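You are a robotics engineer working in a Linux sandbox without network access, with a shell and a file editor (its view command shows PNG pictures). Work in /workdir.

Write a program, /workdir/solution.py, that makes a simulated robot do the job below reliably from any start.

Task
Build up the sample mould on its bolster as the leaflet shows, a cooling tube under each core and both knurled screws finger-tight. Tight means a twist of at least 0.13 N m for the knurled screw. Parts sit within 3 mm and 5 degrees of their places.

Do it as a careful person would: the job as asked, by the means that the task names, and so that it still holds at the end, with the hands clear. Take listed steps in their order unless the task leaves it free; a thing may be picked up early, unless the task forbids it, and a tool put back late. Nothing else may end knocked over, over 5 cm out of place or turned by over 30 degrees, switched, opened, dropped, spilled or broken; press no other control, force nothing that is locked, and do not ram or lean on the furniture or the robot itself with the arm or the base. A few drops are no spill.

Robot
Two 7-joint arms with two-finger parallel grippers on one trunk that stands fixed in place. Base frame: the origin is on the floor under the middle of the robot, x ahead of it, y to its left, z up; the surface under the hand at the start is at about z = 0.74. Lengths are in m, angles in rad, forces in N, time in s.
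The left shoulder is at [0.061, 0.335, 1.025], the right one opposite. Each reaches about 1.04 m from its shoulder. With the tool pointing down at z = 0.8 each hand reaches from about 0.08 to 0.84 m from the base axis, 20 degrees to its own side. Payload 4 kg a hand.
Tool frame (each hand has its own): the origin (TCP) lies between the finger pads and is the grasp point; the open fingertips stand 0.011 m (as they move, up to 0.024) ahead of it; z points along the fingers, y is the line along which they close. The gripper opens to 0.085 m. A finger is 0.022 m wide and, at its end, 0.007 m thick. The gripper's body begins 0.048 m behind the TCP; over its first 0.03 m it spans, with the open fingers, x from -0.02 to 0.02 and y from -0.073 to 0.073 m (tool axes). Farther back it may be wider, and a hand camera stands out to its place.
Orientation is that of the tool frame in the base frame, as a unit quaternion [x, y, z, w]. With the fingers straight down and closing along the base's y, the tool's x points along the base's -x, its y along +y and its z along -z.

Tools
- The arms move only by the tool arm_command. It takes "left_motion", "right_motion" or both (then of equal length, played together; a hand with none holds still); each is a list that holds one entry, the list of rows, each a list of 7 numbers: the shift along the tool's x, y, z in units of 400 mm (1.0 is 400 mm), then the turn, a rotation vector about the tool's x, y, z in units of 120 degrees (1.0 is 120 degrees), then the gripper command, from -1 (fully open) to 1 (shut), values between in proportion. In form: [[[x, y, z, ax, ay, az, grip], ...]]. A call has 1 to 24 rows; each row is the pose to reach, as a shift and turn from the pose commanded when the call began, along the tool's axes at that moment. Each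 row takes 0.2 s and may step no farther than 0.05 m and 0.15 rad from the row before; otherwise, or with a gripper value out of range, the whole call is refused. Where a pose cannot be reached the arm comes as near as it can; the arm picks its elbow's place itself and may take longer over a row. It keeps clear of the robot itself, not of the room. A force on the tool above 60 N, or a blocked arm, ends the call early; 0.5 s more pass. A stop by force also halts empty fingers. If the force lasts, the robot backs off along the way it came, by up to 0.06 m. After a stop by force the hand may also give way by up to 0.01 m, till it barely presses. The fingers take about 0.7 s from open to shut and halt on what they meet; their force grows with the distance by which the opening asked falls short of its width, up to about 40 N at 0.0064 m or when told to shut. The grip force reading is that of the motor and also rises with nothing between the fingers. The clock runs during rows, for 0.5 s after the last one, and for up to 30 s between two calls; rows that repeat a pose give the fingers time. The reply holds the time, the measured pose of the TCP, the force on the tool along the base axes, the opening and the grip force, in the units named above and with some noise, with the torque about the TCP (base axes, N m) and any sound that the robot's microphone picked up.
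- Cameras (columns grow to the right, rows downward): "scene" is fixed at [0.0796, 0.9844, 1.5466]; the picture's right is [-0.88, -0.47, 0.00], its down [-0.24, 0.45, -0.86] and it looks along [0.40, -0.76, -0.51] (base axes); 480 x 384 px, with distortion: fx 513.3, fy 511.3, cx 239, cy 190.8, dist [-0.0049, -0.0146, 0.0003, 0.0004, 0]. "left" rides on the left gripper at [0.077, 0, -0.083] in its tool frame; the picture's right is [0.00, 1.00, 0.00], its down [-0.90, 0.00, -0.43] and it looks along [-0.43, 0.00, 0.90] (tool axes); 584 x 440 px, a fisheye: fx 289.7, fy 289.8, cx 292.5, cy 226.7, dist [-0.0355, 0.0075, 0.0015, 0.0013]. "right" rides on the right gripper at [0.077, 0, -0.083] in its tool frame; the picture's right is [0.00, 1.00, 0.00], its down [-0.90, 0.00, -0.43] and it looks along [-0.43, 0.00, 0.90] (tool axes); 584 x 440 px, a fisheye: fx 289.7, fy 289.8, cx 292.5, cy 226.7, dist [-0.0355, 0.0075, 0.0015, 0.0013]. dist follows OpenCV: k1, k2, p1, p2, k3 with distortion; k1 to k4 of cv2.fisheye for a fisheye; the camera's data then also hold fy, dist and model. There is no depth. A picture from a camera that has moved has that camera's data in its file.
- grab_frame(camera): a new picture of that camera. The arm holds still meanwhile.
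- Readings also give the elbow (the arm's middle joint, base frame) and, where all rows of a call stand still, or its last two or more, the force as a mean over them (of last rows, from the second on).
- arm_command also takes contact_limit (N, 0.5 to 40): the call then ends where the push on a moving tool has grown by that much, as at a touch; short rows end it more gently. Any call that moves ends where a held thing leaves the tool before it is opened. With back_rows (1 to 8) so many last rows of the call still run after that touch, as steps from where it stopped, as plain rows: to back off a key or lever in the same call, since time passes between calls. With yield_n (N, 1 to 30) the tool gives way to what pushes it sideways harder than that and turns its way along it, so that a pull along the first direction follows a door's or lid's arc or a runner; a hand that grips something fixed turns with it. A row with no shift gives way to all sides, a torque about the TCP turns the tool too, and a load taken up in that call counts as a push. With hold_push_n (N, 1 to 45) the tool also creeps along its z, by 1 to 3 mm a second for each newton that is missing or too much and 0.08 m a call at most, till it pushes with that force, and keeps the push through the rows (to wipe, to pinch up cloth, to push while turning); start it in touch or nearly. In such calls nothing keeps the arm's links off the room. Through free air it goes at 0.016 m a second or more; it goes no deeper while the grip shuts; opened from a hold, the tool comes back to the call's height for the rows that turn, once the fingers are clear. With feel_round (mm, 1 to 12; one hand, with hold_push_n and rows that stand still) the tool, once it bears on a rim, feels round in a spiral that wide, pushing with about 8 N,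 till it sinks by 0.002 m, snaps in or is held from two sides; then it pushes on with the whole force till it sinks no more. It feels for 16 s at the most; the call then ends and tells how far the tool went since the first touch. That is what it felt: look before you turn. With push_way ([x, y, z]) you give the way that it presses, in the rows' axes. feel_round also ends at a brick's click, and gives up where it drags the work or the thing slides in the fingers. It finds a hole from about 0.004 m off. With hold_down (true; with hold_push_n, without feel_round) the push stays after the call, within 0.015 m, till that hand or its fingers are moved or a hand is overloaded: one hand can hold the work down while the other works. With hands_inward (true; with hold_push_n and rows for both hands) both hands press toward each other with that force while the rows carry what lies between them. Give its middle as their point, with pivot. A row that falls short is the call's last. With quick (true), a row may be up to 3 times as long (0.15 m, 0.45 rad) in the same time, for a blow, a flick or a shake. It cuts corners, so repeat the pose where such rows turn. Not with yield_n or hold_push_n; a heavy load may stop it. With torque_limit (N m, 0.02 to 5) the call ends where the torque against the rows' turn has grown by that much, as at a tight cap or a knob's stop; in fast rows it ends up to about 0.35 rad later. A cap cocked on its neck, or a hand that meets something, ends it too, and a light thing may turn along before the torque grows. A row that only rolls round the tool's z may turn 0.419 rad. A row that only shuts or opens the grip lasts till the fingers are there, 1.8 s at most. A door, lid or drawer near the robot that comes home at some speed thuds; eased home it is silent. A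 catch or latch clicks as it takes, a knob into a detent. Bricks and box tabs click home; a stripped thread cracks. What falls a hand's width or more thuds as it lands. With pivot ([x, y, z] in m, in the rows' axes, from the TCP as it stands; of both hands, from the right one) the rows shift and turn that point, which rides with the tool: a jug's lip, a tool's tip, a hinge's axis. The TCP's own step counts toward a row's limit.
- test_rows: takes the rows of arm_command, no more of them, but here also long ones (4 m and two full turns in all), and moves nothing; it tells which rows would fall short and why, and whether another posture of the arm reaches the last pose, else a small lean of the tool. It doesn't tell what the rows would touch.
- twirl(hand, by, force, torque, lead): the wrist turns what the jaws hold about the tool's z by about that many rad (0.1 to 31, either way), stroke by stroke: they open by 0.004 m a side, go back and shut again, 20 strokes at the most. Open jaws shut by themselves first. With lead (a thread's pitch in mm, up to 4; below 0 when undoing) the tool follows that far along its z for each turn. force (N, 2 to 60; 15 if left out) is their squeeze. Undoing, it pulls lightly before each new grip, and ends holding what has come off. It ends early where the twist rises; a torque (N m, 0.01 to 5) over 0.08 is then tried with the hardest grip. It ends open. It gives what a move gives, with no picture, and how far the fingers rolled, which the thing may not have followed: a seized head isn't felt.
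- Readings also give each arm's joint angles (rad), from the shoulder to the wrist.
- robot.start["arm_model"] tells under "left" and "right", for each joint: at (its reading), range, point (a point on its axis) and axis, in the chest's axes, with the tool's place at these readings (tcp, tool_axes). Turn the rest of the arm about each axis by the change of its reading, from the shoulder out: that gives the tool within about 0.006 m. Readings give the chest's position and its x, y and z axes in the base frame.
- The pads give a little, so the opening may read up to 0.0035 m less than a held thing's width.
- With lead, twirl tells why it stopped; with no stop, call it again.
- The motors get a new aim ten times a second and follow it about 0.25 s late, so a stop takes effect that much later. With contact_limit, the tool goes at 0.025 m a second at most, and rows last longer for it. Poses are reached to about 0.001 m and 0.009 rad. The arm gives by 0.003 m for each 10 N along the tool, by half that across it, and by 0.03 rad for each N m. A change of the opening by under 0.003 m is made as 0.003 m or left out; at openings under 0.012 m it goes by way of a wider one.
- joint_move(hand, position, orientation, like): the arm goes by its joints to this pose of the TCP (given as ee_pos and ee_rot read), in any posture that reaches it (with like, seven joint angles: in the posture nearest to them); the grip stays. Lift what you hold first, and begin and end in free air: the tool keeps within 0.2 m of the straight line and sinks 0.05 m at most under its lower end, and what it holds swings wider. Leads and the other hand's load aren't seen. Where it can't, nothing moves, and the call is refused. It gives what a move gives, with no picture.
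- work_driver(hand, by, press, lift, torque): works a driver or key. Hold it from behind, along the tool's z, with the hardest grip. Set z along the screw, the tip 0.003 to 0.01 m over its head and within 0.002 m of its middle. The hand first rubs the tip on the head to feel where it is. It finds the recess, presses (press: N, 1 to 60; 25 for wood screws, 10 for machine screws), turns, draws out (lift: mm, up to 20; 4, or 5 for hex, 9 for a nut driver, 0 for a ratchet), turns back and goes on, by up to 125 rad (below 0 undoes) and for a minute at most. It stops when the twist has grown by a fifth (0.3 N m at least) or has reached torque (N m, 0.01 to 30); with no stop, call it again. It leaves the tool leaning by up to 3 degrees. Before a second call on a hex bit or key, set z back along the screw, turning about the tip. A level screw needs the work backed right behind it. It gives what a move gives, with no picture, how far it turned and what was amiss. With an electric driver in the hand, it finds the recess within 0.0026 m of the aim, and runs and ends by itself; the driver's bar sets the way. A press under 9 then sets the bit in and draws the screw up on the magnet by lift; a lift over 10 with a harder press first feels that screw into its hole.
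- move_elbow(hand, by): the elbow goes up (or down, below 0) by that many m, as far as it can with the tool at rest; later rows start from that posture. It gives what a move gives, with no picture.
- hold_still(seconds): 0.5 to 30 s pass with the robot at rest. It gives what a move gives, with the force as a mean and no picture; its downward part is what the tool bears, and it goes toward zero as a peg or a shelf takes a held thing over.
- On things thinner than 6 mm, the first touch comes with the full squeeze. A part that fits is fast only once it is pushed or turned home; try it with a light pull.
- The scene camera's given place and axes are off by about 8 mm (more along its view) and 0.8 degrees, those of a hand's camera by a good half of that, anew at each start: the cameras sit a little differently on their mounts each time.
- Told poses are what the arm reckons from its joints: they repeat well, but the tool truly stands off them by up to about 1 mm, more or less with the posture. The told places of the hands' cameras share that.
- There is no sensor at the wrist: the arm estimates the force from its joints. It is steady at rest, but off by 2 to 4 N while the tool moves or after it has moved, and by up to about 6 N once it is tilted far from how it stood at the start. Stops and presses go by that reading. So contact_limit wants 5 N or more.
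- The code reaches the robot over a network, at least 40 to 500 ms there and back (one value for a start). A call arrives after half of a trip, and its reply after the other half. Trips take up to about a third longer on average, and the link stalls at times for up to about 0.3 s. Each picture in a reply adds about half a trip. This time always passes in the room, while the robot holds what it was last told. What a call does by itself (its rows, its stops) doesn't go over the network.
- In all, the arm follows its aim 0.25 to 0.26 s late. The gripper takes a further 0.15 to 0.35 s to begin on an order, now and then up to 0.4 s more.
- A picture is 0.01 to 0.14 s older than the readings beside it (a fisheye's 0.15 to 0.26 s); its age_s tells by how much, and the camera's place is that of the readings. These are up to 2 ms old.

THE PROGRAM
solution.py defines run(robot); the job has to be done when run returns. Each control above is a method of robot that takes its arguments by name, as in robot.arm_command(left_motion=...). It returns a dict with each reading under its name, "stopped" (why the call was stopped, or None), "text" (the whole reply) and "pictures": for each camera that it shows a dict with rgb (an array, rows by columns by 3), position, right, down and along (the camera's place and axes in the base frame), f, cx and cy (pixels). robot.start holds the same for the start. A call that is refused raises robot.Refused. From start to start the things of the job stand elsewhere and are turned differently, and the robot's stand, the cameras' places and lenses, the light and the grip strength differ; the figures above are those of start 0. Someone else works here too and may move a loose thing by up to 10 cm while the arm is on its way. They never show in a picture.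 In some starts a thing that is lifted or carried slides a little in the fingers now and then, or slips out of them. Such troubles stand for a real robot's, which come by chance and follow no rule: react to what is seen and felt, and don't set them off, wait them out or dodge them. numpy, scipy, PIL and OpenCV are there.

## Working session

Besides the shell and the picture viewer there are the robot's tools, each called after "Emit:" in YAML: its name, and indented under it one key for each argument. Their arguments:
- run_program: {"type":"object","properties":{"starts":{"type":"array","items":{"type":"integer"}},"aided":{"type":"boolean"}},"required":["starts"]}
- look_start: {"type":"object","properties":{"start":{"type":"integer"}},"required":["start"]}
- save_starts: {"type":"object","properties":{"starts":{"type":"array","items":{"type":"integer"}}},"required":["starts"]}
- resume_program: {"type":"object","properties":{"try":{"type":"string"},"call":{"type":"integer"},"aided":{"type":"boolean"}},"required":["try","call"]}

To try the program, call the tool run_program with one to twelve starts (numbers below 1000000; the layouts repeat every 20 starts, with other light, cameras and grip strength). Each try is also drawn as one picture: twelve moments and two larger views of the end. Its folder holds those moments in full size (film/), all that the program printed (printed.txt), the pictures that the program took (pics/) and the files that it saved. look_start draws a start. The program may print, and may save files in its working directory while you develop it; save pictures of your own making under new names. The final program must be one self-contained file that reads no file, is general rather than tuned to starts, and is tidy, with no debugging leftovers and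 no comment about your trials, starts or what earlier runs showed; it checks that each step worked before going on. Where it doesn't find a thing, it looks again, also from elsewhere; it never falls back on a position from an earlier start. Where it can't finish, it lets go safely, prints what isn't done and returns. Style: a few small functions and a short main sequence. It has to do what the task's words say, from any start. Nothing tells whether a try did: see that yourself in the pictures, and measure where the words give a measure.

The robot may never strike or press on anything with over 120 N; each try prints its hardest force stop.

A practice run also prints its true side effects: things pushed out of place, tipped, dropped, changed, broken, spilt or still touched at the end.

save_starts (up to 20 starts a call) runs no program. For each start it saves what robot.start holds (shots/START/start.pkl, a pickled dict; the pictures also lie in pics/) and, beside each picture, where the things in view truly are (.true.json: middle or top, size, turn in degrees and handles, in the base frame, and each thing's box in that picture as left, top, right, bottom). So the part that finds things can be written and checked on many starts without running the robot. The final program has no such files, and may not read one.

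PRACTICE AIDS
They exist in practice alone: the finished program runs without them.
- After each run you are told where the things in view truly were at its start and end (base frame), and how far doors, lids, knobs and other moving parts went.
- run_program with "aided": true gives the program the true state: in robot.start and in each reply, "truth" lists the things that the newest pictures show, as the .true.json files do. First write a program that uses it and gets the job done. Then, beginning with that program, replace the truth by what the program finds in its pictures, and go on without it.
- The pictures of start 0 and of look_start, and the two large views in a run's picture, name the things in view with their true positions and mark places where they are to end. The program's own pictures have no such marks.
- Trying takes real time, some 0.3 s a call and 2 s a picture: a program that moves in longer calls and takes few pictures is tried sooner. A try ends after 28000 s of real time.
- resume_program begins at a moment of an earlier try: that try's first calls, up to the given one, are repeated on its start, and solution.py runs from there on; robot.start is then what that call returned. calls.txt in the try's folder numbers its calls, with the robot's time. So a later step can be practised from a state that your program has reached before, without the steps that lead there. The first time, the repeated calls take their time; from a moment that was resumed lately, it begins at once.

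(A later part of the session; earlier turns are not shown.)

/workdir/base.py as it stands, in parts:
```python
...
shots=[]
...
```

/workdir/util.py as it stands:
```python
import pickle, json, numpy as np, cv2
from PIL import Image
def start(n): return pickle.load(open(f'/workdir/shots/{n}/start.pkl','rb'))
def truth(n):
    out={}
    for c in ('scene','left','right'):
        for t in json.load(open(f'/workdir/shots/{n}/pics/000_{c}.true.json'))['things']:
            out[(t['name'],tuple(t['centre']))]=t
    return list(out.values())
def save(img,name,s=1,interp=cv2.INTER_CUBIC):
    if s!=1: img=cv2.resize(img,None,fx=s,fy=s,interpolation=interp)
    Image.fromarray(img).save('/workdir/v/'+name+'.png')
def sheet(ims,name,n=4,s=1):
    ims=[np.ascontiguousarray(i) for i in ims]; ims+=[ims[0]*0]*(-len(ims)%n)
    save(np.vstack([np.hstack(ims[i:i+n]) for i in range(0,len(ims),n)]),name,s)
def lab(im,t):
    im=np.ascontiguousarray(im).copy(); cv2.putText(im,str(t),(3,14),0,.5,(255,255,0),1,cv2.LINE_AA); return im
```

```bash
cd /workdir; for d in $(ls -d runs/* | tail -8); do echo $d; cat $d/printed.txt | cut -c1-200 | sed 's/array//g; s/; the commanded.*//'; done
```

```text
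runs/005_start0
tube w 0.0099 0.0095 (0, ([-0.,  0., 27.])) (0, ([-0.,  0., 26.])) ([0.57, 0.192, 0.776], 0, ([-0.,  1., 27.]))
core w 0.0255 0.0255 (0, ([ 0.,  0., 25.])) (0, ([ 0.,  1., 26.])) ([0.65, 0.156, 0.776], 0, ([ 0.,  0., 26.]))
tube w 0.0099 0.0099 (0, ([-0.,  1., 27.])) (1, ([ 0.,  1., 27.])) ([0.523, 0.056, 0.774], 0, ([ 1.,  1., 27.]))
core w 0.0251 0.0251 (0, ([ 0.,  0., 27.])) (1, ([-1.,  0., 27.])) ([0.481, -0.128, 0.775], 0, ([-1.,  0., 28.]))
tube w 0.0099 0.0099 (0, ([-1.,  0., 27.])) (0, ([-2.,  1., 27.])) ([0.658, 0.038, 0.774], 0, ([-2., -0., 27.]))
core w 0.0258 0.0258 (0, ([ 0., -0., 26.])) (0, ([-0., -0., 26.])) ([0.712, 0.325, 0.777], 0, ([ 1., -0., 25.]))
tube w 0.0099 0.0099 (0, ([ 1.,  1., 27.])) (0, ([ 1.,  1., 27.])) ([0.493, -0.004, 0.775], 0, ([ 1.,  1., 27.]))
core w 0.0255 0.0255 (0, ([-0.,  1., 25.])) (0, ([ 0.,  1., 26.])) ([0.579, 0.125, 0.777], 1, ([-0.,  0., 25.]))
ring w 0.0399 0.0399 (0, ([ 1.,  1., 20.])) (0, ([ 0.,  1., 20.])) ([0.653, -0.462, 0.755], 0, ([ 1.,  0., 19.]))
ring w 0.0395 0.0395 (0, ([-2.,  1., 21.])) (0, ([-1.,  0., 21.])) ([0.484, -0.224, 0.756], 1, ([-2.,  1., 21.]))
ring w 0.0399 0.0399 (0, ([ 1.,  1., 20.])) (0, ([ 0.,  0., 20.])) ([0.557, -0.369, 0.756], 0, ([ 0.,  1., 20.]))
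STOP stopped in row 18 (right hand): the force on the tool passed its limit at 96 N (the readings are from after the stop)
ring w 0.0 0.0 (0, ([ 3., -8., 62.])) (0, ([ 136., -139.,  184.])) ([0.729, -0.23, 0.746], 0, ([-0.,  0., 30.]))
puller w 0.0179 0.0179 (0, ([ 0., -0., 28.])) (0, ([ 0.,  1., 28.])) ([0.441, -0.317, 0.774], 0, ([ 0.,  1., 28.]))
pillar w 0.0201 0.0201 (0, ([ 0.,  1., 42.])) (0, ([-0.,  1., 41.])) ([0.436, -0.378, 0.794], 1, ([ 0.,  0., 42.]))
runs/005_start1
tube w 0.0101 0.0101 (1, ([ 0.,  0., 27.])) (0, ([-0., -1., 27.])) ([0.379, 0.402, 0.775], 0, ([ 0., -0., 27.]))
core w 0.0255 0.0255 (0, ([ 0.,  0., 26.])) (0, ([ 0., -0., 26.])) ([0.735, 0.366, 0.776], 0, ([ 0.,  1., 27.]))
tube w 0.0 0.0 (0, ([-4., -8., 19.])) (0, ([ -8.,  14., 165.])) ([0.485, -0.023, 0.765], 0, ([-0.,  1., 50.]))
core w 0.0259 0.0259 (1, ([-1.,  0., 26.])) (1, ([-0., -1., 25.])) ([0.64, 0.334, 0.776], 1, ([-0.,  0., 26.]))
tube w 0.0101 0.0101 (1, ([-1., -0., 28.])) (0, ([-1., -0., 27.])) ([0.48, 0.41, 0.775], 0, ([-1., -0., 27.]))
tube w 0.0101 0.0101 (0, ([ 1., -0., 28.])) (0, ([ 1., -0., 27.])) ([0.384, 0.009, 0.774], 0, ([ 1., -0., 27.]))
core w 0.0259 0.0259 (0, ([-1.,  1., 25.])) (1, ([-0.,  0., 25.])) ([0.703, 0.165, 0.778], 1, ([-0., -1., 24.]))
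ring w 0.0 0.0 (0, ([-110.,   47.,  220.])) (0, ([-107.,   44.,  219.])) ([0.412, -0.135, 0.746], 0, ([-100.,   36.,  207.]))
ring w 0.0 0.0 (0, ([  -1., -244.,  202.])) (0, ([   8., -238.,  203.])) ([0.69, -0.269, 0.746], 0, ([   2., -230.,  195.]))
ring w 0.0 0.0 (0, ([ 218., -130.,  181.])) (0, ([ 220., -135.,  183.])) ([0.55, -0.494, 0.746], 0, ([ 208., -135.,  179.]))
puller w 0.0178 0.0178 (0, ([-0.,  0., 28.])) (1, ([-0., -0., 28.])) ([0.391, -0.064, 0.775], 0, ([-0.,  0., 28.]))
pillar w 0.0 0.0 (0, ([  41., -213.,  112.])) (0, ([  39., -213.,  146.])) ([0.71, -0.201, 0.784], 0, ([  28., -204.,  143.]))
runs/005_start2
tube w 0.0096 0.0096 (0, ([ 0., -0., 26.])) (0, ([-1., -0., 27.])) ([0.368, 0.341, 0.775], 0, ([ 0., -0., 27.]))
core w 0.026 0.026 (0, ([ 0.,  0., 26.])) (1, ([ 0., -0., 26.])) ([0.545, 0.106, 0.776], 0, ([ 1.,  0., 26.]))
tube w 0.0096 0.0096 (0, ([ 1.,  0., 26.])) (0, ([ 1.,  0., 26.])) ([0.617, 0.126, 0.776], 0, ([ 0.,  0., 25.]))
tube w 0.01 0.01 (1, ([ 0.,  0., 26.])) (0, ([-0., -0., 26.])) ([0.531, 0.158, 0.776], 0, ([ 0.,  0., 26.]))
tube w 0.01 0.01 (1, ([-1.,  0., 27.])) (0, ([ 0.,  0., 27.])) ([0.386, 0.299, 0.775], 0, ([ 0., -1., 27.]))
core w 0.0252 0.0252 (0, ([-1., -0., 27.])) (0, ([-0., -0., 28.])) ([0.525, 0.321, 0.773], 0, ([-1.,  0., 29.]))
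ring w 0.04 0.04 (0, ([ 1., -0., 19.])) (0, ([ 0., -0., 19.])) ([0.649, -0.593, 0.758], 0, ([ 1., -1., 18.]))
ring w 0.0392 0.0392 (0, ([ 1., -0., 19.])) (0, ([ 1.,  0., 19.])) ([0.578, -0.554, 0.757], 0, ([ 1., -0., 20.]))
ring w 0.0396 0.0396 (0, ([-2., -0., 19.])) (0, ([-1.,  0., 20.])) ([0.382, -0.467, 0.756], 0, ([-1.,  0., 19.]))
ring w 0.0396 0.0388 (0, ([-0., -0., 20.])) (1, ([ 0., -0., 20.])) ([0.408, -0.227, 0.755], 0, ([ 0.,  1., 21.]))
pillar w 0.02 0.02 (1, ([ 0.,  0., 42.])) (1, ([ 0., -0., 42.])) ([0.394, -0.162, 0.796], 0, ([-0., -0., 41.]))
runs/005_start20
tube w 0.0099 0.0099 (1, ([-0.,  1., 28.])) (1, ([ 0., -1., 28.])) ([0.57, 0.192, 0.774], 0, ([-1.,  1., 28.]))
core w 0.0256 0.0256 (0, ([ 1.,  1., 25.])) (1, ([-0.,  1., 26.])) ([0.65, 0.156, 0.776], 0, ([ 0.,  0., 26.]))
tube w 0.0099 0.0099 (0, ([ 0.,  0., 27.])) (1, ([-0.,  0., 28.])) ([0.523, 0.056, 0.774], 0, ([ 0., -0., 27.]))
core w 0.0253 0.0253 (0, ([ 0.,  1., 25.])) (1, ([-0.,  0., 25.])) ([0.481, -0.128, 0.777], 0, ([-0.,  1., 25.]))
tube w 0.0099 0.0099 (0, ([-1.,  0., 27.])) (0, ([-1.,  0., 27.])) ([0.656, 0.038, 0.772], 0, ([-0.,  0., 28.]))
core w 0.0259 0.0259 (0, ([ 0.,  0., 26.])) (0, ([ 0.,  0., 27.])) ([0.712, 0.326, 0.775], 0, ([ 0.,  0., 27.]))
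tube w 0.0099 0.0099 (0, ([ 1.,  0., 27.])) (0, ([ 1., -1., 27.])) ([0.493, -0.005, 0.775], 0, ([ 1.,  0., 27.]))
core w 0.0256 0.0256 (0, ([ 1.,  0., 25.])) (0, ([ 1.,  0., 26.])) ([0.579, 0.124, 0.775], 0, ([ 1.,  0., 26.]))
ring w 0.0 0.0 (0, ([   4., -252.,  304.])) (0, ([  15., -252.,  300.])) ([0.654, -0.462, 0.746], 0, ([  17., -248.,  297.]))
ring w 0.0 0.0 (0, ([-63., -14., 174.])) (0, ([-57., -18., 184.])) ([0.485, -0.226, 0.746], 0, ([-46., -18., 164.]))
ring w 0.0 0.0 (0, ([  79., -119.,  164.])) (0, ([  81., -123.,  184.])) ([0.557, -0.369, 0.746], 0, ([  81., -123.,  184.]))
ring w 0.0 0.0 (0, ([ -92., -245.,  180.])) (0, ([ -81., -246.,  185.])) ([0.729, -0.23, 0.746], 0, ([ -82., -235.,  179.]))
puller w 0.0 0.0 (0, ([ 71.,  19., 150.])) (0, ([ 75.,  14., 165.])) ([0.441, -0.318, 0.764], 0, ([ 68.,  11., 155.]))
pillar w 0.0 0.0 (0, ([120.,  -0., 131.])) (0, ([122.,  -3., 146.])) ([0.437, -0.378, 0.784], 0, ([117.,  -4., 142.]))
runs/005_start3
tube w 0.01 0.01 (0, ([ 0., -1., 27.])) (0, ([ 1., -1., 27.])) ([0.722, 0.203, 0.775], 0, ([-1., -0., 27.]))
tube w 0.01 0.01 (0, ([-1., -0., 28.])) (1, ([-1., -1., 27.])) ([0.615, 0.327, 0.774], 1, ([-1., -1., 28.]))
core w 0.026 0.026 (0, ([ 0., -0., 26.])) (0, ([ 0., -1., 27.])) ([0.492, -0.005, 0.775], 0, ([-0., -0., 26.]))
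core w 0.0252 0.0252 (0, ([-1., -1., 27.])) (0, ([ 0., -0., 27.])) ([0.548, 0.38, 0.775], 0, ([-0., -0., 27.]))
tube w 0.01 0.01 (0, ([ 1.,  0., 27.])) (0, ([ 1., -0., 26.])) ([0.611, 0.204, 0.775], 0, ([ 1.,  0., 26.]))
core w 0.0252 0.0252 (0, ([-0.,  0., 26.])) (1, ([ 0., -1., 27.])) ([0.7, 0.253, 0.776], 1, ([ 0., -1., 26.]))
ring w 0.0 0.0 (0, ([ -28., -207.,  265.])) (0, ([ -22., -208.,  263.])) ([0.637, -0.384, 0.746], 0, ([ -20., -209.,  261.]))
ring w 0.0 0.0 (0, ([  27., -295.,  262.])) (0, ([  33., -295.,  261.])) ([0.704, -0.46, 0.746], 0, ([  37., -295.,  259.]))
STOP stopped in row 9 (right hand): the force on the tool passed its limit at 80 N (the readings are from after the stop)
ring w 0.0 0.0 (0, ([ 1., 11., 34.])) (0, ([ 42., -25., 170.])) ([0.522, -0.128, 0.746], 0, ([ 1., -0., 31.]))
ring w 0.0 0.0 (0, ([ 82., -88., 154.])) (0, ([ 83., -92., 184.])) ([0.595, -0.261, 0.746], 0, ([ 81., -93., 182.]))
puller w 0.0 0.0 (0, ([298.,   5., 160.])) (0, ([298.,   1., 165.])) ([0.434, -0.445, 0.764], 0, ([289.,   6., 162.]))
pillar w 0.0 0.0 (0, ([407., -74., 140.])) (0, ([407., -77., 141.])) ([0.476, -0.588, 0.784], 0, ([400., -74., 143.]))
runs/005_start4
tube w 0.0099 0.0099 (0, ([ 0.,  0., 27.])) (0, ([-1., -0., 28.])) ([0.441, 0.105, 0.775], 0, ([-1., -0., 27.]))
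tube w 0.0099 0.0099 (0, ([ 0., -0., 27.])) (0, ([-1., -0., 28.])) ([0.525, 0.271, 0.775], 1, ([-1., -0., 27.]))
tube w 0.0099 0.0099 (0, ([-0., -0., 26.])) (0, ([-1.,  0., 26.])) ([0.663, 0.14, 0.775], 0, ([ 0.,  0., 26.]))
core w 0.0251 0.0251 (0, ([-0., -0., 26.])) (0, ([-0.,  1., 27.])) ([0.335, 0.269, 0.776], 0, ([ 0.,  0., 26.]))
tube w 0.0099 0.0099 (1, ([-0., -0., 27.])) (0, ([ 0.,  0., 28.])) ([0.379, 0.05, 0.774], 0, ([ 0., -0., 28.]))
core w 0.0257 0.0257 (1, ([-1., -0., 26.])) (1, ([-1.,  0., 27.])) ([0.446, 0.275, 0.774], 1, ([-2., -0., 27.]))
ring w 0.04 0.04 (0, ([-1.,  0., 20.])) (0, ([-2., -0., 20.])) ([0.462, -0.364, 0.756], 0, ([-2., -1., 20.]))
ring w 0.0397 0.0397 (0, ([-0.,  0., 20.])) (0, ([-1.,  1., 19.])) ([0.548, -0.388, 0.756], 0, ([-1.,  0., 20.]))
ring w 0.0387 0.0387 (0, ([-0.,  0., 20.])) (0, ([-0.,  0., 20.])) ([0.552, -0.529, 0.756], 0, ([-0.,  1., 20.]))
ring w 0.0387 0.0387 (0, ([ 2., -0., 20.])) (0, ([ 2., -0., 20.])) ([0.494, -0.298, 0.756], 0, ([ 2., -0., 21.]))
puller w 0.0177 0.0177 (1, ([ 0., -0., 28.])) (1, ([ 0.,  0., 29.])) ([0.381, -0.207, 0.774], 1, ([ 0., -1., 28.]))
pillar w 0.0195 0.0195 (1, ([-1., -0., 43.])) (1, ([-0.,  0., 43.])) ([0.393, -0.527, 0.794], 1, ([-1.,  0., 43.]))
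runs/005_start40
tube w 0.01 0.01 (0, ([ 0., -0., 27.])) (1, ([-0.,  1., 27.])) ([0.571, 0.192, 0.775], 0, ([-0., -0., 27.]))
core w 0.0256 0.0256 (0, ([ 1., -0., 26.])) (0, ([ 1., -0., 26.])) ([0.65, 0.156, 0.775], 0, ([ 1., -0., 27.]))
tube w 0.01 0.01 (0, ([ 0., -1., 27.])) (0, ([ 0.,  1., 27.])) ([0.524, 0.056, 0.774], 0, ([-0.,  0., 27.]))
core w 0.0252 0.0252 (0, ([-0.,  1., 25.])) (0, ([-0.,  1., 24.])) ([0.48, -0.127, 0.773], 0, ([ 0.,  0., 28.]))
tube w 0.01 0.01 (0, ([ 0.,  0., 28.])) (1, ([-0.,  1., 28.])) ([0.656, 0.037, 0.772], 1, ([ 0., -0., 27.]))
core w 0.026 0.026 (0, ([ 0., -0., 26.])) (1, ([ 1., -1., 27.])) ([0.711, 0.325, 0.774], 1, ([ 1.,  0., 27.]))
tube w 0.01 0.01 (0, ([ 1., -0., 28.])) (0, ([ 0.,  0., 28.])) ([0.495, -0.005, 0.774], 1, ([ 1., -1., 28.]))
core w 0.0256 0.0256 (1, ([ 0.,  0., 26.])) (1, ([-1.,  0., 26.])) ([0.579, 0.124, 0.777], 1, ([ 0.,  0., 26.]))
ring w 0.0 0.0 (0, ([  33., -252.,  257.])) (0, ([  43., -251.,  258.])) ([0.654, -0.462, 0.746], 0, ([  45., -249.,  254.]))
ring w 0.0 0.0 (0, ([-73., -16., 184.])) (0, ([-65., -20., 184.])) ([0.485, -0.226, 0.746], 0, ([-54., -22., 164.]))
ring w 0.0 0.0 (0, ([  71., -122.,  165.])) (0, ([  74., -124.,  175.])) ([0.557, -0.369, 0.746], 0, ([  74., -125.,  184.]))
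ring w 0.0 0.0 (0, ([ -98., -248.,  180.])) (0, ([ -87., -248.,  184.])) ([0.729, -0.23, 0.746], 0, ([ -87., -237.,  178.]))
puller w 0.0 0.0 (0, ([ 66.,  17., 151.])) (0, ([ 69.,  12., 165.])) ([0.441, -0.318, 0.764], 0, ([ 63.,  10., 154.]))
pillar w 0.0 0.0 (0, ([116.,  -1., 131.])) (0, ([117.,  -5., 144.])) ([0.437, -0.378, 0.784], 0, ([112.,  -5., 143.]))
runs/005_start5
tube w 0.0101 0.0101 (0, ([ 0., -0., 27.])) (0, ([ 1., -1., 26.])) ([0.319, 0.141, 0.775], 0, ([ 0., -0., 27.]))
core w 0.0259 0.0259 (1, ([ 0., -1., 26.])) (1, ([ 1., -1., 27.])) ([0.528, 0.14, 0.775], 1, ([ 0., -1., 27.]))
tube w 0.0101 0.0101 (0, ([ 0., -0., 27.])) (0, ([ 0., -1., 27.])) ([0.371, 0.481, 0.775], 0, ([ 0., -0., 27.]))
core w 0.0259 0.0259 (1, ([ 0., -1., 26.])) (1, ([ 0., -0., 26.])) ([0.42, 0.384, 0.776], 1, ([-0., -1., 26.]))
tube w 0.0101 0.0101 (0, ([-1., -1., 28.])) (0, ([-1., -1., 28.])) ([0.281, -0.063, 0.774], 1, ([-0., -1., 28.]))
core w 0.0252 0.0252 (0, ([ 1., -0., 26.])) (1, ([ 2., -2., 27.])) ([0.552, 0.354, 0.775], 0, ([ 1., -0., 27.]))
tube w 0.0101 0.0101 (0, ([-0., -1., 27.])) (0, ([ 1., -1., 27.])) ([0.557, 0.433, 0.774], 0, ([-0.,  0., 27.]))
core w 0.0259 0.0259 (1, ([-1., -1., 26.])) (1, ([-0., -1., 26.])) ([0.363, 0.422, 0.776], 0, ([-1., -1., 26.]))
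ring w 0.0399 0.0399 (0, ([-0.,  0., 21.])) (0, ([-1., -0., 21.])) ([0.459, -0.271, 0.756], 1, ([-0.,  0., 20.]))
ring w 0.0392 0.0392 (0, ([-0., -0., 21.])) (0, ([-1.,  1., 21.])) ([0.537, -0.228, 0.756], 0, ([-1.,  0., 21.]))
ring w 0.0 0.0 (0, ([-106.,   26.,  145.])) (0, ([-105.,   22.,  184.])) ([0.55, -0.057, 0.746], 0, ([-96.,  14., 174.]))
ring w 0.0395 0.0395 (0, ([-0., -0., 20.])) (0, ([ 1.,  0., 20.])) ([0.316, -0.458, 0.755], 0, ([ 0.,  0., 21.]))
Traceback (most recent call last):
  File "solution.py", line 74, in run
    travel(h,[*P[:2],zg],best,z=.90); h.move(width=0,extra=1); a=state(h,i)
    ~~~~~~^^^^^^^^^^^^^^^^^^^^^^^^^^
  File "solution.py", line 48, in travel
    if poses: play(h,poses)
              ~~~~^^^^^^^^^
  File "solution.py", line 34, in play
    r=h.read(h.robot.arm_command(**{h.name+'_motion':[[list(map(float,x)) for x in rows+rows[-1:]*extra]]},**kw))
             ~~~~~~~~~~~~~~~~~~~^^^^^^^^^^^^^^^^^^^^^^^^^^^^^^^^^^^^^^^^^^^^^^^^^^^^^^^^^^^^^^^^^^^^^^^^^^^^^^^^
Refused: row 1 steps farther than a row can; nothing moved
```

```bash
cd /workdir; python3 -c "
from util import *
for n in range(20):
    s=start(n); print(n,s['left_joint angles'],s['right_joint angles'])
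np.set_printoptions(precision=4,suppress=True)
for n in (0,5):
  m=start(n)['arm_model']['right']; P=np.array(m['point']);A=np.array(m['axis'])
  print(np.linalg.norm(np.diff(np.vstack([P,m['tcp']]),axis=0),axis=1), P[:2])
"; cat runs/005_start20/calls.txt | sed -n 1,8p | tr '\n' ' '
```

```text
0 [0.129, 0.36, -0.539, 1.412, 0.185, 1.419, 2.473] [0.379, 0.572, 0.953, 1.414, -0.466, 1.389, -2.56]
1 [0.037, 0.234, -0.463, 1.499, 0.103, 1.435, 2.642] [-0.058, 0.562, -0.714, 1.354, 0.363, 1.354, 2.487]
2 [0.429, 0.363, -0.457, 1.555, 0.164, 1.262, 2.231] [0.456, 0.534, 0.944, 1.405, -0.431, 1.417, -2.655]
3 [0.222, 0.342, -0.424, 1.337, 0.138, 1.491, 2.508] [-0.614, 0.585, -1.257, 1.578, 0.562, 1.393, 2.445]
4 [0.754, 0.389, -0.072, 1.501, 0.03, 1.253, 2.313] [0.576, 0.654, 1.272, 1.482, -0.625, 1.463, -2.436]
5 [-0.588, 0.433, -1.127, 1.4, 0.389, 1.546, 2.63] [0.042, 0.578, -0.644, 1.269, 0.339, 1.401, 2.48]
6 [-0.152, 0.175, -0.583, 1.513, 0.096, 1.484, 2.71] [0.066, 0.389, -0.656, 1.417, 0.237, 1.414, 2.419]
7 [-0.515, 0.597, -1.25, 1.454, 0.565, 1.489, 2.416] [-0.436, 0.312, -1.072, 1.531, 0.278, 1.459, 2.494]
8 [-0.639, 0.483, -1.105, 1.375, 0.428, 1.538, 2.709] [0.702, 0.316, -0.091, 1.435, 0.028, 1.391, 2.353]
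9 [0.229, 0.627, -0.538, 1.052, 0.305, 1.532, 2.452] [0.787, 0.435, 1.257, 1.627, -0.419, 1.389, -2.621]
10 [-0.054, 0.335, -0.374, 1.429, 0.122, 1.4, 2.822] [-0.127, 0.321, -0.773, 1.47, 0.225, 1.438, 2.492]
11 [0.159, 0.316, -0.445, 1.426, 0.136, 1.429, 2.538] [-0.286, 0.534, -0.874, 1.503, 0.417, 1.299, 2.508]
12 [-0.265, 0.487, -0.838, 1.428, 0.363, 1.386, 2.562] [-0.065, 0.569, -0.719, 1.375, 0.37, 1.332, 2.482]
13 [-0.175, 0.496, -0.724, 1.452, 0.332, 1.318, 2.571] [0.014, 0.586, -0.691, 1.279, 0.365, 1.398, 2.461]
14 [-0.202, 0.466, -0.707, 1.475, 0.305, 1.314, 2.611] [0.04, 0.328, -0.62, 1.375, 0.188, 1.497, 2.496]
15 [-0.059, 0.319, -0.365, 1.403, 0.113, 1.438, 2.838] [-0.476, 0.529, -1.105, 1.473, 0.473, 1.428, 2.503]
16 [-0.024, 0.209, -0.499, 1.494, 0.101, 1.464, 2.665] [-0.489, 0.529, -1.136, 1.447, 0.478, 1.464, 2.499]
17 [-0.227, 0.412, -0.67, 1.47, 0.258, 1.347, 2.681] [-0.044, 0.326, -0.707, 1.401, 0.211, 1.491, 2.489]
18 [-0.152, 0.445, -0.627, 1.463, 0.264, 1.321, 2.646] [-0.586, 0.62, -1.251, 1.604, 0.6, 1.36, 2.402]
19 [-0.105, 0.241, -0.614, 1.564, 0.14, 1.382, 2.62] [-0.459, 0.564, -1.173, 1.417, 0.518, 1.496, 2.449]
[0.1285 0.2105 0.2105 0.2085 0.106  0.1674 0.1421] [[ 0.06   -0.33   -0.1284]
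 [ 0.062  -0.335   0.    ]]
[0.1285 0.2105 0.2105 0.2086 0.1059 0.1674 0.1421] [[ 0.06   -0.33   -0.1284]
 [ 0.0602 -0.3354  0.    ]]
1 2.2 s arm_command 2 4.5 s arm_command 3 5.8 s arm_command 4 6.9 s arm_command 5 10.0 s arm_command 6 11.1 s arm_command 7 14.9 s arm_command 8 16.0 s arm_command 
```

View /workdir/runs/005_start20/film.png

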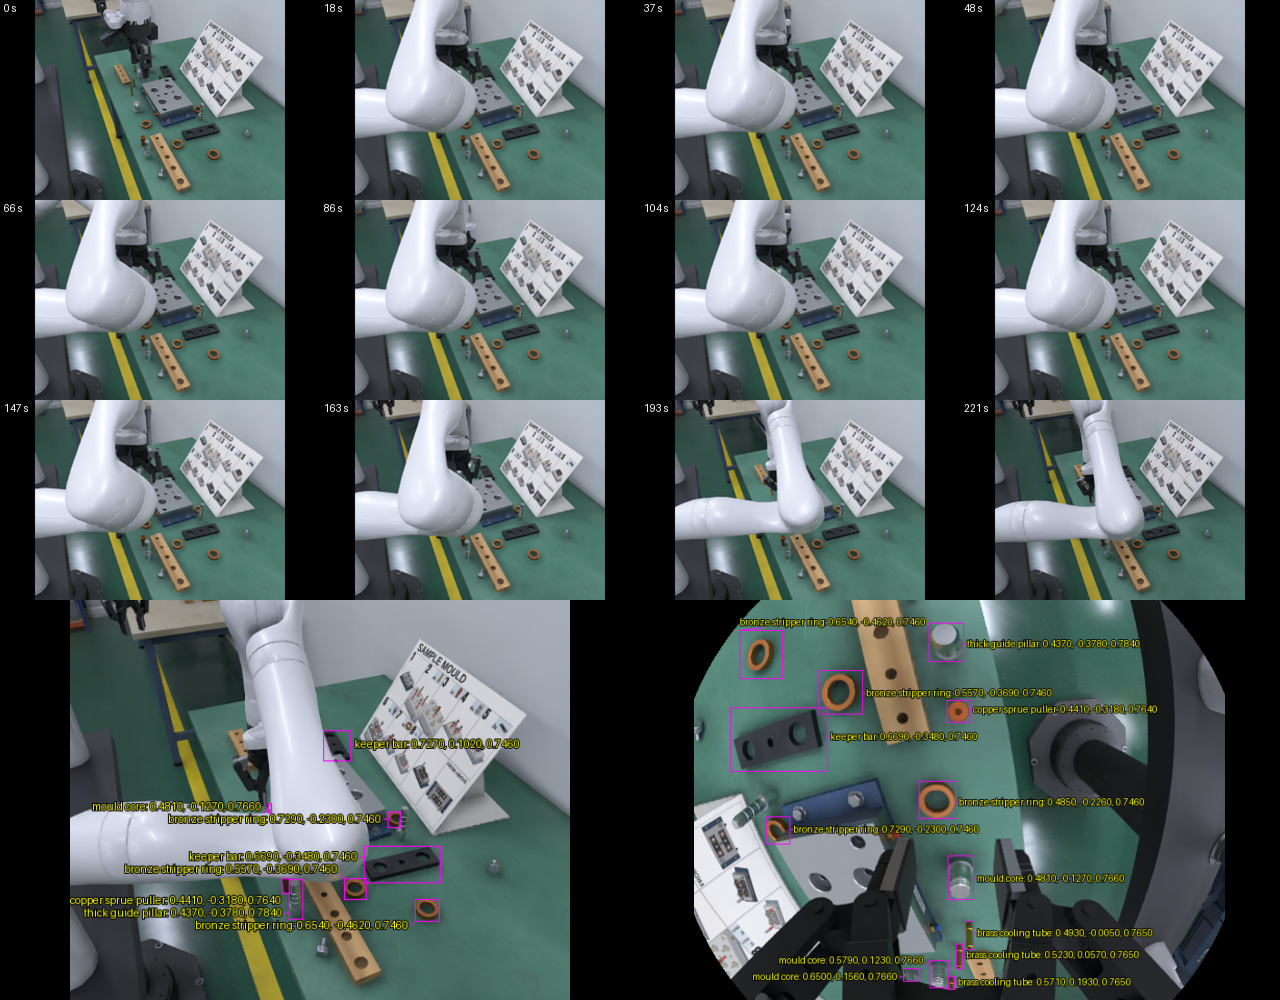

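```bash
cd /workdir; ls; cat util.py cam.py base.py; ls runs
```

```text
ba0.pkl
ba1.py
ba2.py
ba3.py
base.py
cam.py
e1.py
e2.py
e3.py
e4.py
pics
prof.py
runs
shots
solution.py
start0
util.py
v
import pickle, json, numpy as np, cv2
from PIL import Image
def start(n): return pickle.load(open(f'/workdir/shots/{n}/start.pkl','rb'))
def truth(n):
    out={}
    for c in ('scene','left','right'):
        for t in json.load(open(f'/workdir/shots/{n}/pics/000_{c}.true.json'))['things']:
            out[(t['name'],tuple(t['centre']))]=t
    return list(out.values())
def save(img,name,s=1,interp=cv2.INTER_CUBIC):
    if s!=1: img=cv2.resize(img,None,fx=s,fy=s,interpolation=interp)
    Image.fromarray(img).save('/workdir/v/'+name+'.png')
def sheet(ims,name,n=4,s=1):
    ims=[np.ascontiguousarray(i) for i in ims]; ims+=[ims[0]*0]*(-len(ims)%n)
    save(np.vstack([np.hstack(ims[i:i+n]) for i in range(0,len(ims),n)]),name,s)
def lab(im,t):
    im=np.ascontiguousarray(im).copy(); cv2.putText(im,str(t),(3,14),0,.5,(255,255,0),1,cv2.LINE_AA); return im
import numpy as np, cv2
from scipy.spatial.transform import Rotation as Rot
from scipy import ndimage as ndi
from scipy.optimize import least_squares
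class Cam:
    def __init__(s,pic,fix=np.zeros(6)):
        s.pic=pic; s.rgb=pic['rgb']; s.R0=np.array([pic['right'],pic['down'],pic['along']]).T
        u,_,vt=np.linalg.svd(s.R0); s.R0=u@vt
        s.p0=np.array(pic['position']); s.k=np.array(pic['dist']); s.f=np.array([pic['f'],pic['fy']]); s.c=np.array([pic['cx'],pic['cy']]); s.set(fix)
    def set(s,fix):
        s.R=s.R0@Rot.from_rotvec(fix[3:6]).as_matrix(); s.p=s.p0+s.R0@fix[:3]
        if len(fix)>6:
            pic=s.pic; s.f=np.array([pic['f'],pic['fy']])*(1+fix[6]+np.array([0,fix[7]])); s.c=np.array([pic['cx'],pic['cy']])+fix[8:10]*1e3; s.k=np.array(pic['dist'])+[fix[10],fix[11],0,0]
        return s
    def proj(s,P):
        q=(np.asarray(P)-s.p)@s.R; r=np.hypot(q[...,0],q[...,1])+1e-12; t=np.arctan2(r,q[...,2]); t2=t*t
        d=t*(1+t2*(s.k[0]+t2*(s.k[1]+t2*(s.k[2]+t2*s.k[3]))))
        return q[...,:2]*(d/r)[...,None]*s.f+s.c
    def ray(s,uv):
        m=(np.asarray(uv,float)-s.c)/s.f; d=np.hypot(m[...,0],m[...,1])+1e-12; t=d.copy()
        for _ in range(8):
            t2=t*t; t=d/(1+t2*(s.k[0]+t2*(s.k[1]+t2*(s.k[2]+t2*s.k[3]))))
        return np.concatenate([m*(np.sin(t)/d)[...,None],np.cos(t)[...,None]],-1)@s.R.T
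    def onz(s,uv,z):
        r=s.ray(uv); return s.p+r*((z-s.p[2])/r[...,2])[...,None]
    def sample(s,P,img=None,interp=cv2.INTER_CUBIC):
        uv=s.proj(P).astype(np.float32)
        return cv2.remap(s.rgb if img is None else img,uv[...,0],uv[...,1],interp)
    def ortho(s,c,half,z,res,img=None):
        a=np.arange(half[0],-half[0]-1e-9,-res); b=np.arange(half[1],-half[1]-1e-9,-res)
        P=np.stack(np.broadcast_arrays(c[0]+a[:,None],c[1]+b[None,:],z),-1)
        return s.sample(P,img)
import numpy as np, cv2, pickle, time
from scipy.spatial.transform import Rotation as Rot
DOWN=np.array([[-1.,0,0],[0,1,0],[0,0,-1]])
def Rz(a): return Rot.from_rotvec([0,0,a]).as_matrix()
def Ry(a): return Rot.from_rotvec([0,a,0]).as_matrix()
def Rx(a): return Rot.from_rotvec([a,0,0]).as_matrix()
class Hand:
    def __init__(s,robot,name):
        s.robot=robot; s.name=name; s.grip=-1.; s.read(robot.start)
    def read(s,r):
        s.r=r; s.p=np.array(r[s.name+'_ee_pos']); s.R=Rot.from_quat(r[s.name+'_ee_rot']).as_matrix()
        s.w=r[s.name+'_grip_width']; s.f=np.array(r[s.name+'_force']); s.q=np.array(r[s.name+'_joint angles'])
        return r
    def move(s,p=None,R=None,width=None,step=0.045,turn=0.14,extra=0,**kw):
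        if width is not None: s.grip=1-2*width/0.085
        p=s.p if p is None else np.array(p,float); R=s.R if R is None else R
        while True:
            d=s.R.T@(p-s.p); v=Rot.from_matrix(s.R.T@R).as_rotvec()
            n=max(1,int(np.ceil(max(np.linalg.norm(d)/step,np.linalg.norm(v)/turn))))
            rows=[[*(d*k/n/0.4),*(v*k/n/np.radians(120)),s.grip] for k in range(1,n+1)]
            rows+=[rows[-1]]*extra
            r=s.read(s.robot.arm_command(**{s.name+'_motion':[[list(map(float,x)) for x in rows[:24]]]},**kw))
            if n<=24 or r['stopped']: return r
    def look(s):
        r=s.robot.grab_frame(camera=s.name)
        return r
SH={'left':np.array([.061,.335]),'right':np.array([.061,-.335])}
def az(h,p): d=np.array(p[:2])-SH[h.name]; return np.arctan2(d[1],d[0])
def yaw_of(R): return np.arctan2(-R[0,1],R[1,1])
def play(h,poses,extra=0,**kw):
    while poses:
        part,poses=poses[:20],poses[20:]
        rows=[[*(h.R.T@(p-h.p)/.4),*(Rot.from_matrix(h.R.T@R).as_rotvec()/np.radians(120)),h.grip] for p,R in part]
        r=h.read(h.robot.arm_command(**{h.name+'_motion':[[list(map(float,x)) for x in rows+rows[-1:]*extra]]},**kw))
        if r['stopped']: print('STOP',r['stopped']); break
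    return r
def tilt_of(R):
    t=Rz(-yaw_of(R))@R@DOWN.T; return -Rot.from_matrix(t).as_rotvec()[1]
def travel(h,p,yaw,tilt=0,z=0.93):
    p=np.array(p,float); y0=yaw_of(h.R); t0=tilt_of(h.R)
    y0=az(h,h.p)+(y0-az(h,h.p))%(2*np.pi); y1=az(h,p)+(yaw-az(h,p))%(2*np.pi)
    W=[np.r_[h.p,y0,t0],np.r_[h.p[:2],max(z,h.p[2]),y0,t0],np.r_[p[:2],max(z,p[2]),y1,tilt],np.r_[p,y1,tilt]]
    poses=[]
    for a,b in zip(W,W[1:]):
        n=int(np.ceil(max(np.linalg.norm((b-a)[:3])/.045,np.linalg.norm((b-a)[3:])/.135)-1e-3))
        for k in range(1,n+1):
            w=a+(b-a)*k/n; poses.append((w[:3],Rz(w[3])@Ry(-w[4])@DOWN))
    if poses: play(h,poses)
    return h.move(p,Rz(yaw)@Ry(-tilt)@DOWN)
shots=[]
def snap(h,tag):
    h.read(h.robot.hold_still(seconds=0.5)); r=h.look()
    shots.append(dict(tag=tag,hand=h.name,pic=r['pictures'][h.name],p=h.p,R=h.R,q=h.q,w=h.w,truth=r.get('truth')))
    pickle.dump(shots,open('shots.pkl','wb'))
def rep(h,tag): print(tag,(h.p*1e3).round(1),'f',h.f,'w',h.w,h.r[h.name+'_gripper_force'],h.r['stopped'],h.q.round(1))
002_start0
003_start0
004_start0
005_start0
005_start1
005_start2
005_start20
005_start3
005_start4
005_start40
005_start5
```

View /workdir/start0/pics/000_scene.png

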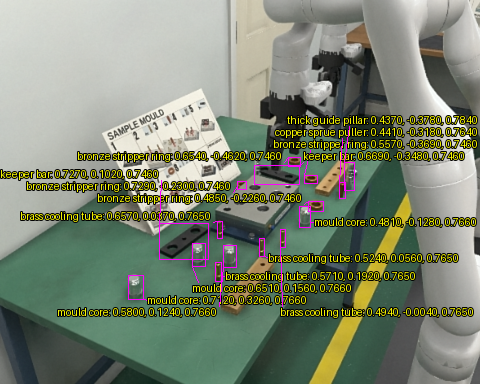

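```bash
cd /workdir; ls v | tr '\n' ' '; python -c "
import pickle
from util import *
S=pickle.load(open('runs/003_start0/shots.pkl','rb'))
print([(i,s['tag'],s['hand']) for i,s in enumerate(S)])
s=start(0)
print(s.keys()); import pprint; pprint.pprint(s['arm_model'],width=200,compact=True)
sheet([start(n)['pictures'][c]['rgb'] for n in (0,7,13) for c in ('left','right')],'a',2)
"
```

```text
a.png a785.png a795.png all0.png all12.png all16.png all4.png all8.png b.png c.png s0left.png s0right.png s0scene.png [(0, 'bolster', 'right'), (1, 'bolster', 'right'), (2, 'bolster', 'right'), (3, 'bolster', 'right'), (4, 'bolster', 'right'), (5, 'bolster', 'right'), (6, 'bolster', 'right'), (7, 'bolster', 'right'), (8, 'bolster', 'right'), (9, 'bolster', 'right'), (10, 'bolster', 'right'), (11, 'bolster', 'right'), (12, 'bolster', 'right'), (13, 'bolster', 'right'), (14, 'bolster', 'right'), (15, 'bolster', 'right'), (16, 'bolster', 'right'), (17, 'bolster', 'right'), (18, 'bolster', 'right'), (19, 'bolster', 'right'), (20, 'ring', 'right'), (21, 'screw', 'right'), (22, 'thin', 'right'), (23, 'thick', 'right'), (24, 'puller', 'right'), (25, 'core', 'left'), (26, 'tube', 'left'), (27, 'bolster', 'left'), (28, 'bolster', 'left'), (29, 'bolster', 'left'), (30, 'bolster', 'left'), (31, 'bolster', 'left'), (32, 'bolster', 'left'), (33, 'bolster', 'left'), (34, 'bolster', 'left'), (35, 'bolster', 'left'), (36, 'bolster', 'left')]
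dict_keys(['stopped', 'text', 't', 'left_ee_pos', 'left_ee_rot', 'left_force', 'left_moment', 'left_grip_width', 'left_gripper_force', 'left_joint angles', 'left_elbow', 'right_ee_pos', 'right_ee_rot', 'right_force', 'right_moment', 'right_grip_width', 'right_gripper_force', 'right_joint angles', 'right_elbow', 'chest position', 'chest axes', 'pictures', 'arm_model'])
{'left': {'at': [0.12968, 0.35901, -0.53983, 1.41249, 0.18413, 1.41948, 2.47243],
          'axis': [[0.0, 0.0, -1.0], [0.1294, 0.9916, 0.0], [0.3484, -0.0454, 0.9363], [0.5881, 0.7884, -0.1806], [0.7757, -0.613, -0.1501], [0.6201, 0.7845, 0.0005], [0.0008, 0.0, -1.0]],
          'point': [[0.06, 0.33, -0.1284], [0.0607, 0.3353, 0.0], [0.1348, 0.3321, 0.197], [0.2044, 0.3175, 0.3951], [0.3623, 0.1847, 0.365], [0.4443, 0.1196, 0.3491], [0.4444, 0.1195, 0.1816]],
          'range': [[-3.05433, 3.05433], [-2.19911, 2.19911], [-3.05433, 3.05433], [0.03491, 2.53073], [-3.05433, 3.05433], [-2.04204, 2.04204], [-3.05433, 3.05433]],
          'slides': [False, False, False, False, False, False, False],
          'tcp': [0.4445, 0.1195, 0.0396],
          'tool_axes': [[-1.0, -0.0003, -0.0008], [-0.0003, 1.0, 0.0], [0.0008, 0.0, -1.0]]},
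 'right': {'at': [0.37786, 0.57194, 0.95208, 1.41424, -0.46583, 1.38981, -2.56005],
           'axis': [[0.0, 0.0, 1.0], [-0.369, 0.9294, 0.0], [-0.503, -0.1997, -0.8409], [0.4227, 0.7918, -0.4409], [-0.8231, 0.539, 0.1789], [0.548, 0.8364, 0.0012], [-0.0016, -0.0004, 1.0]],
           'point': [[0.06, -0.33, -0.1284], [0.062, -0.335, 0.0], [0.1702, -0.2989, 0.1769], [0.2787, -0.2518, 0.351], [0.4529, -0.3591, 0.3109], [0.5402, -0.4161, 0.2919],
                     [0.5406, -0.4159, 0.1245]],
           'range': [[-3.05433, 3.05433], [-2.19911, 2.19911], [-3.05433, 3.05433], [0.03491, 2.53073], [-3.05433, 3.05433], [-2.04204, 2.04204], [-3.05433, 3.05433]],
           'slides': [False, False, False, False, False, False, False],
           'tcp': [0.5408, -0.4158, -0.0176],
           'tool_axes': [[-1.0, -0.0015, -0.0016], [-0.0015, 1.0, 0.0004], [0.0016, 0.0004, -1.0]]}}
```

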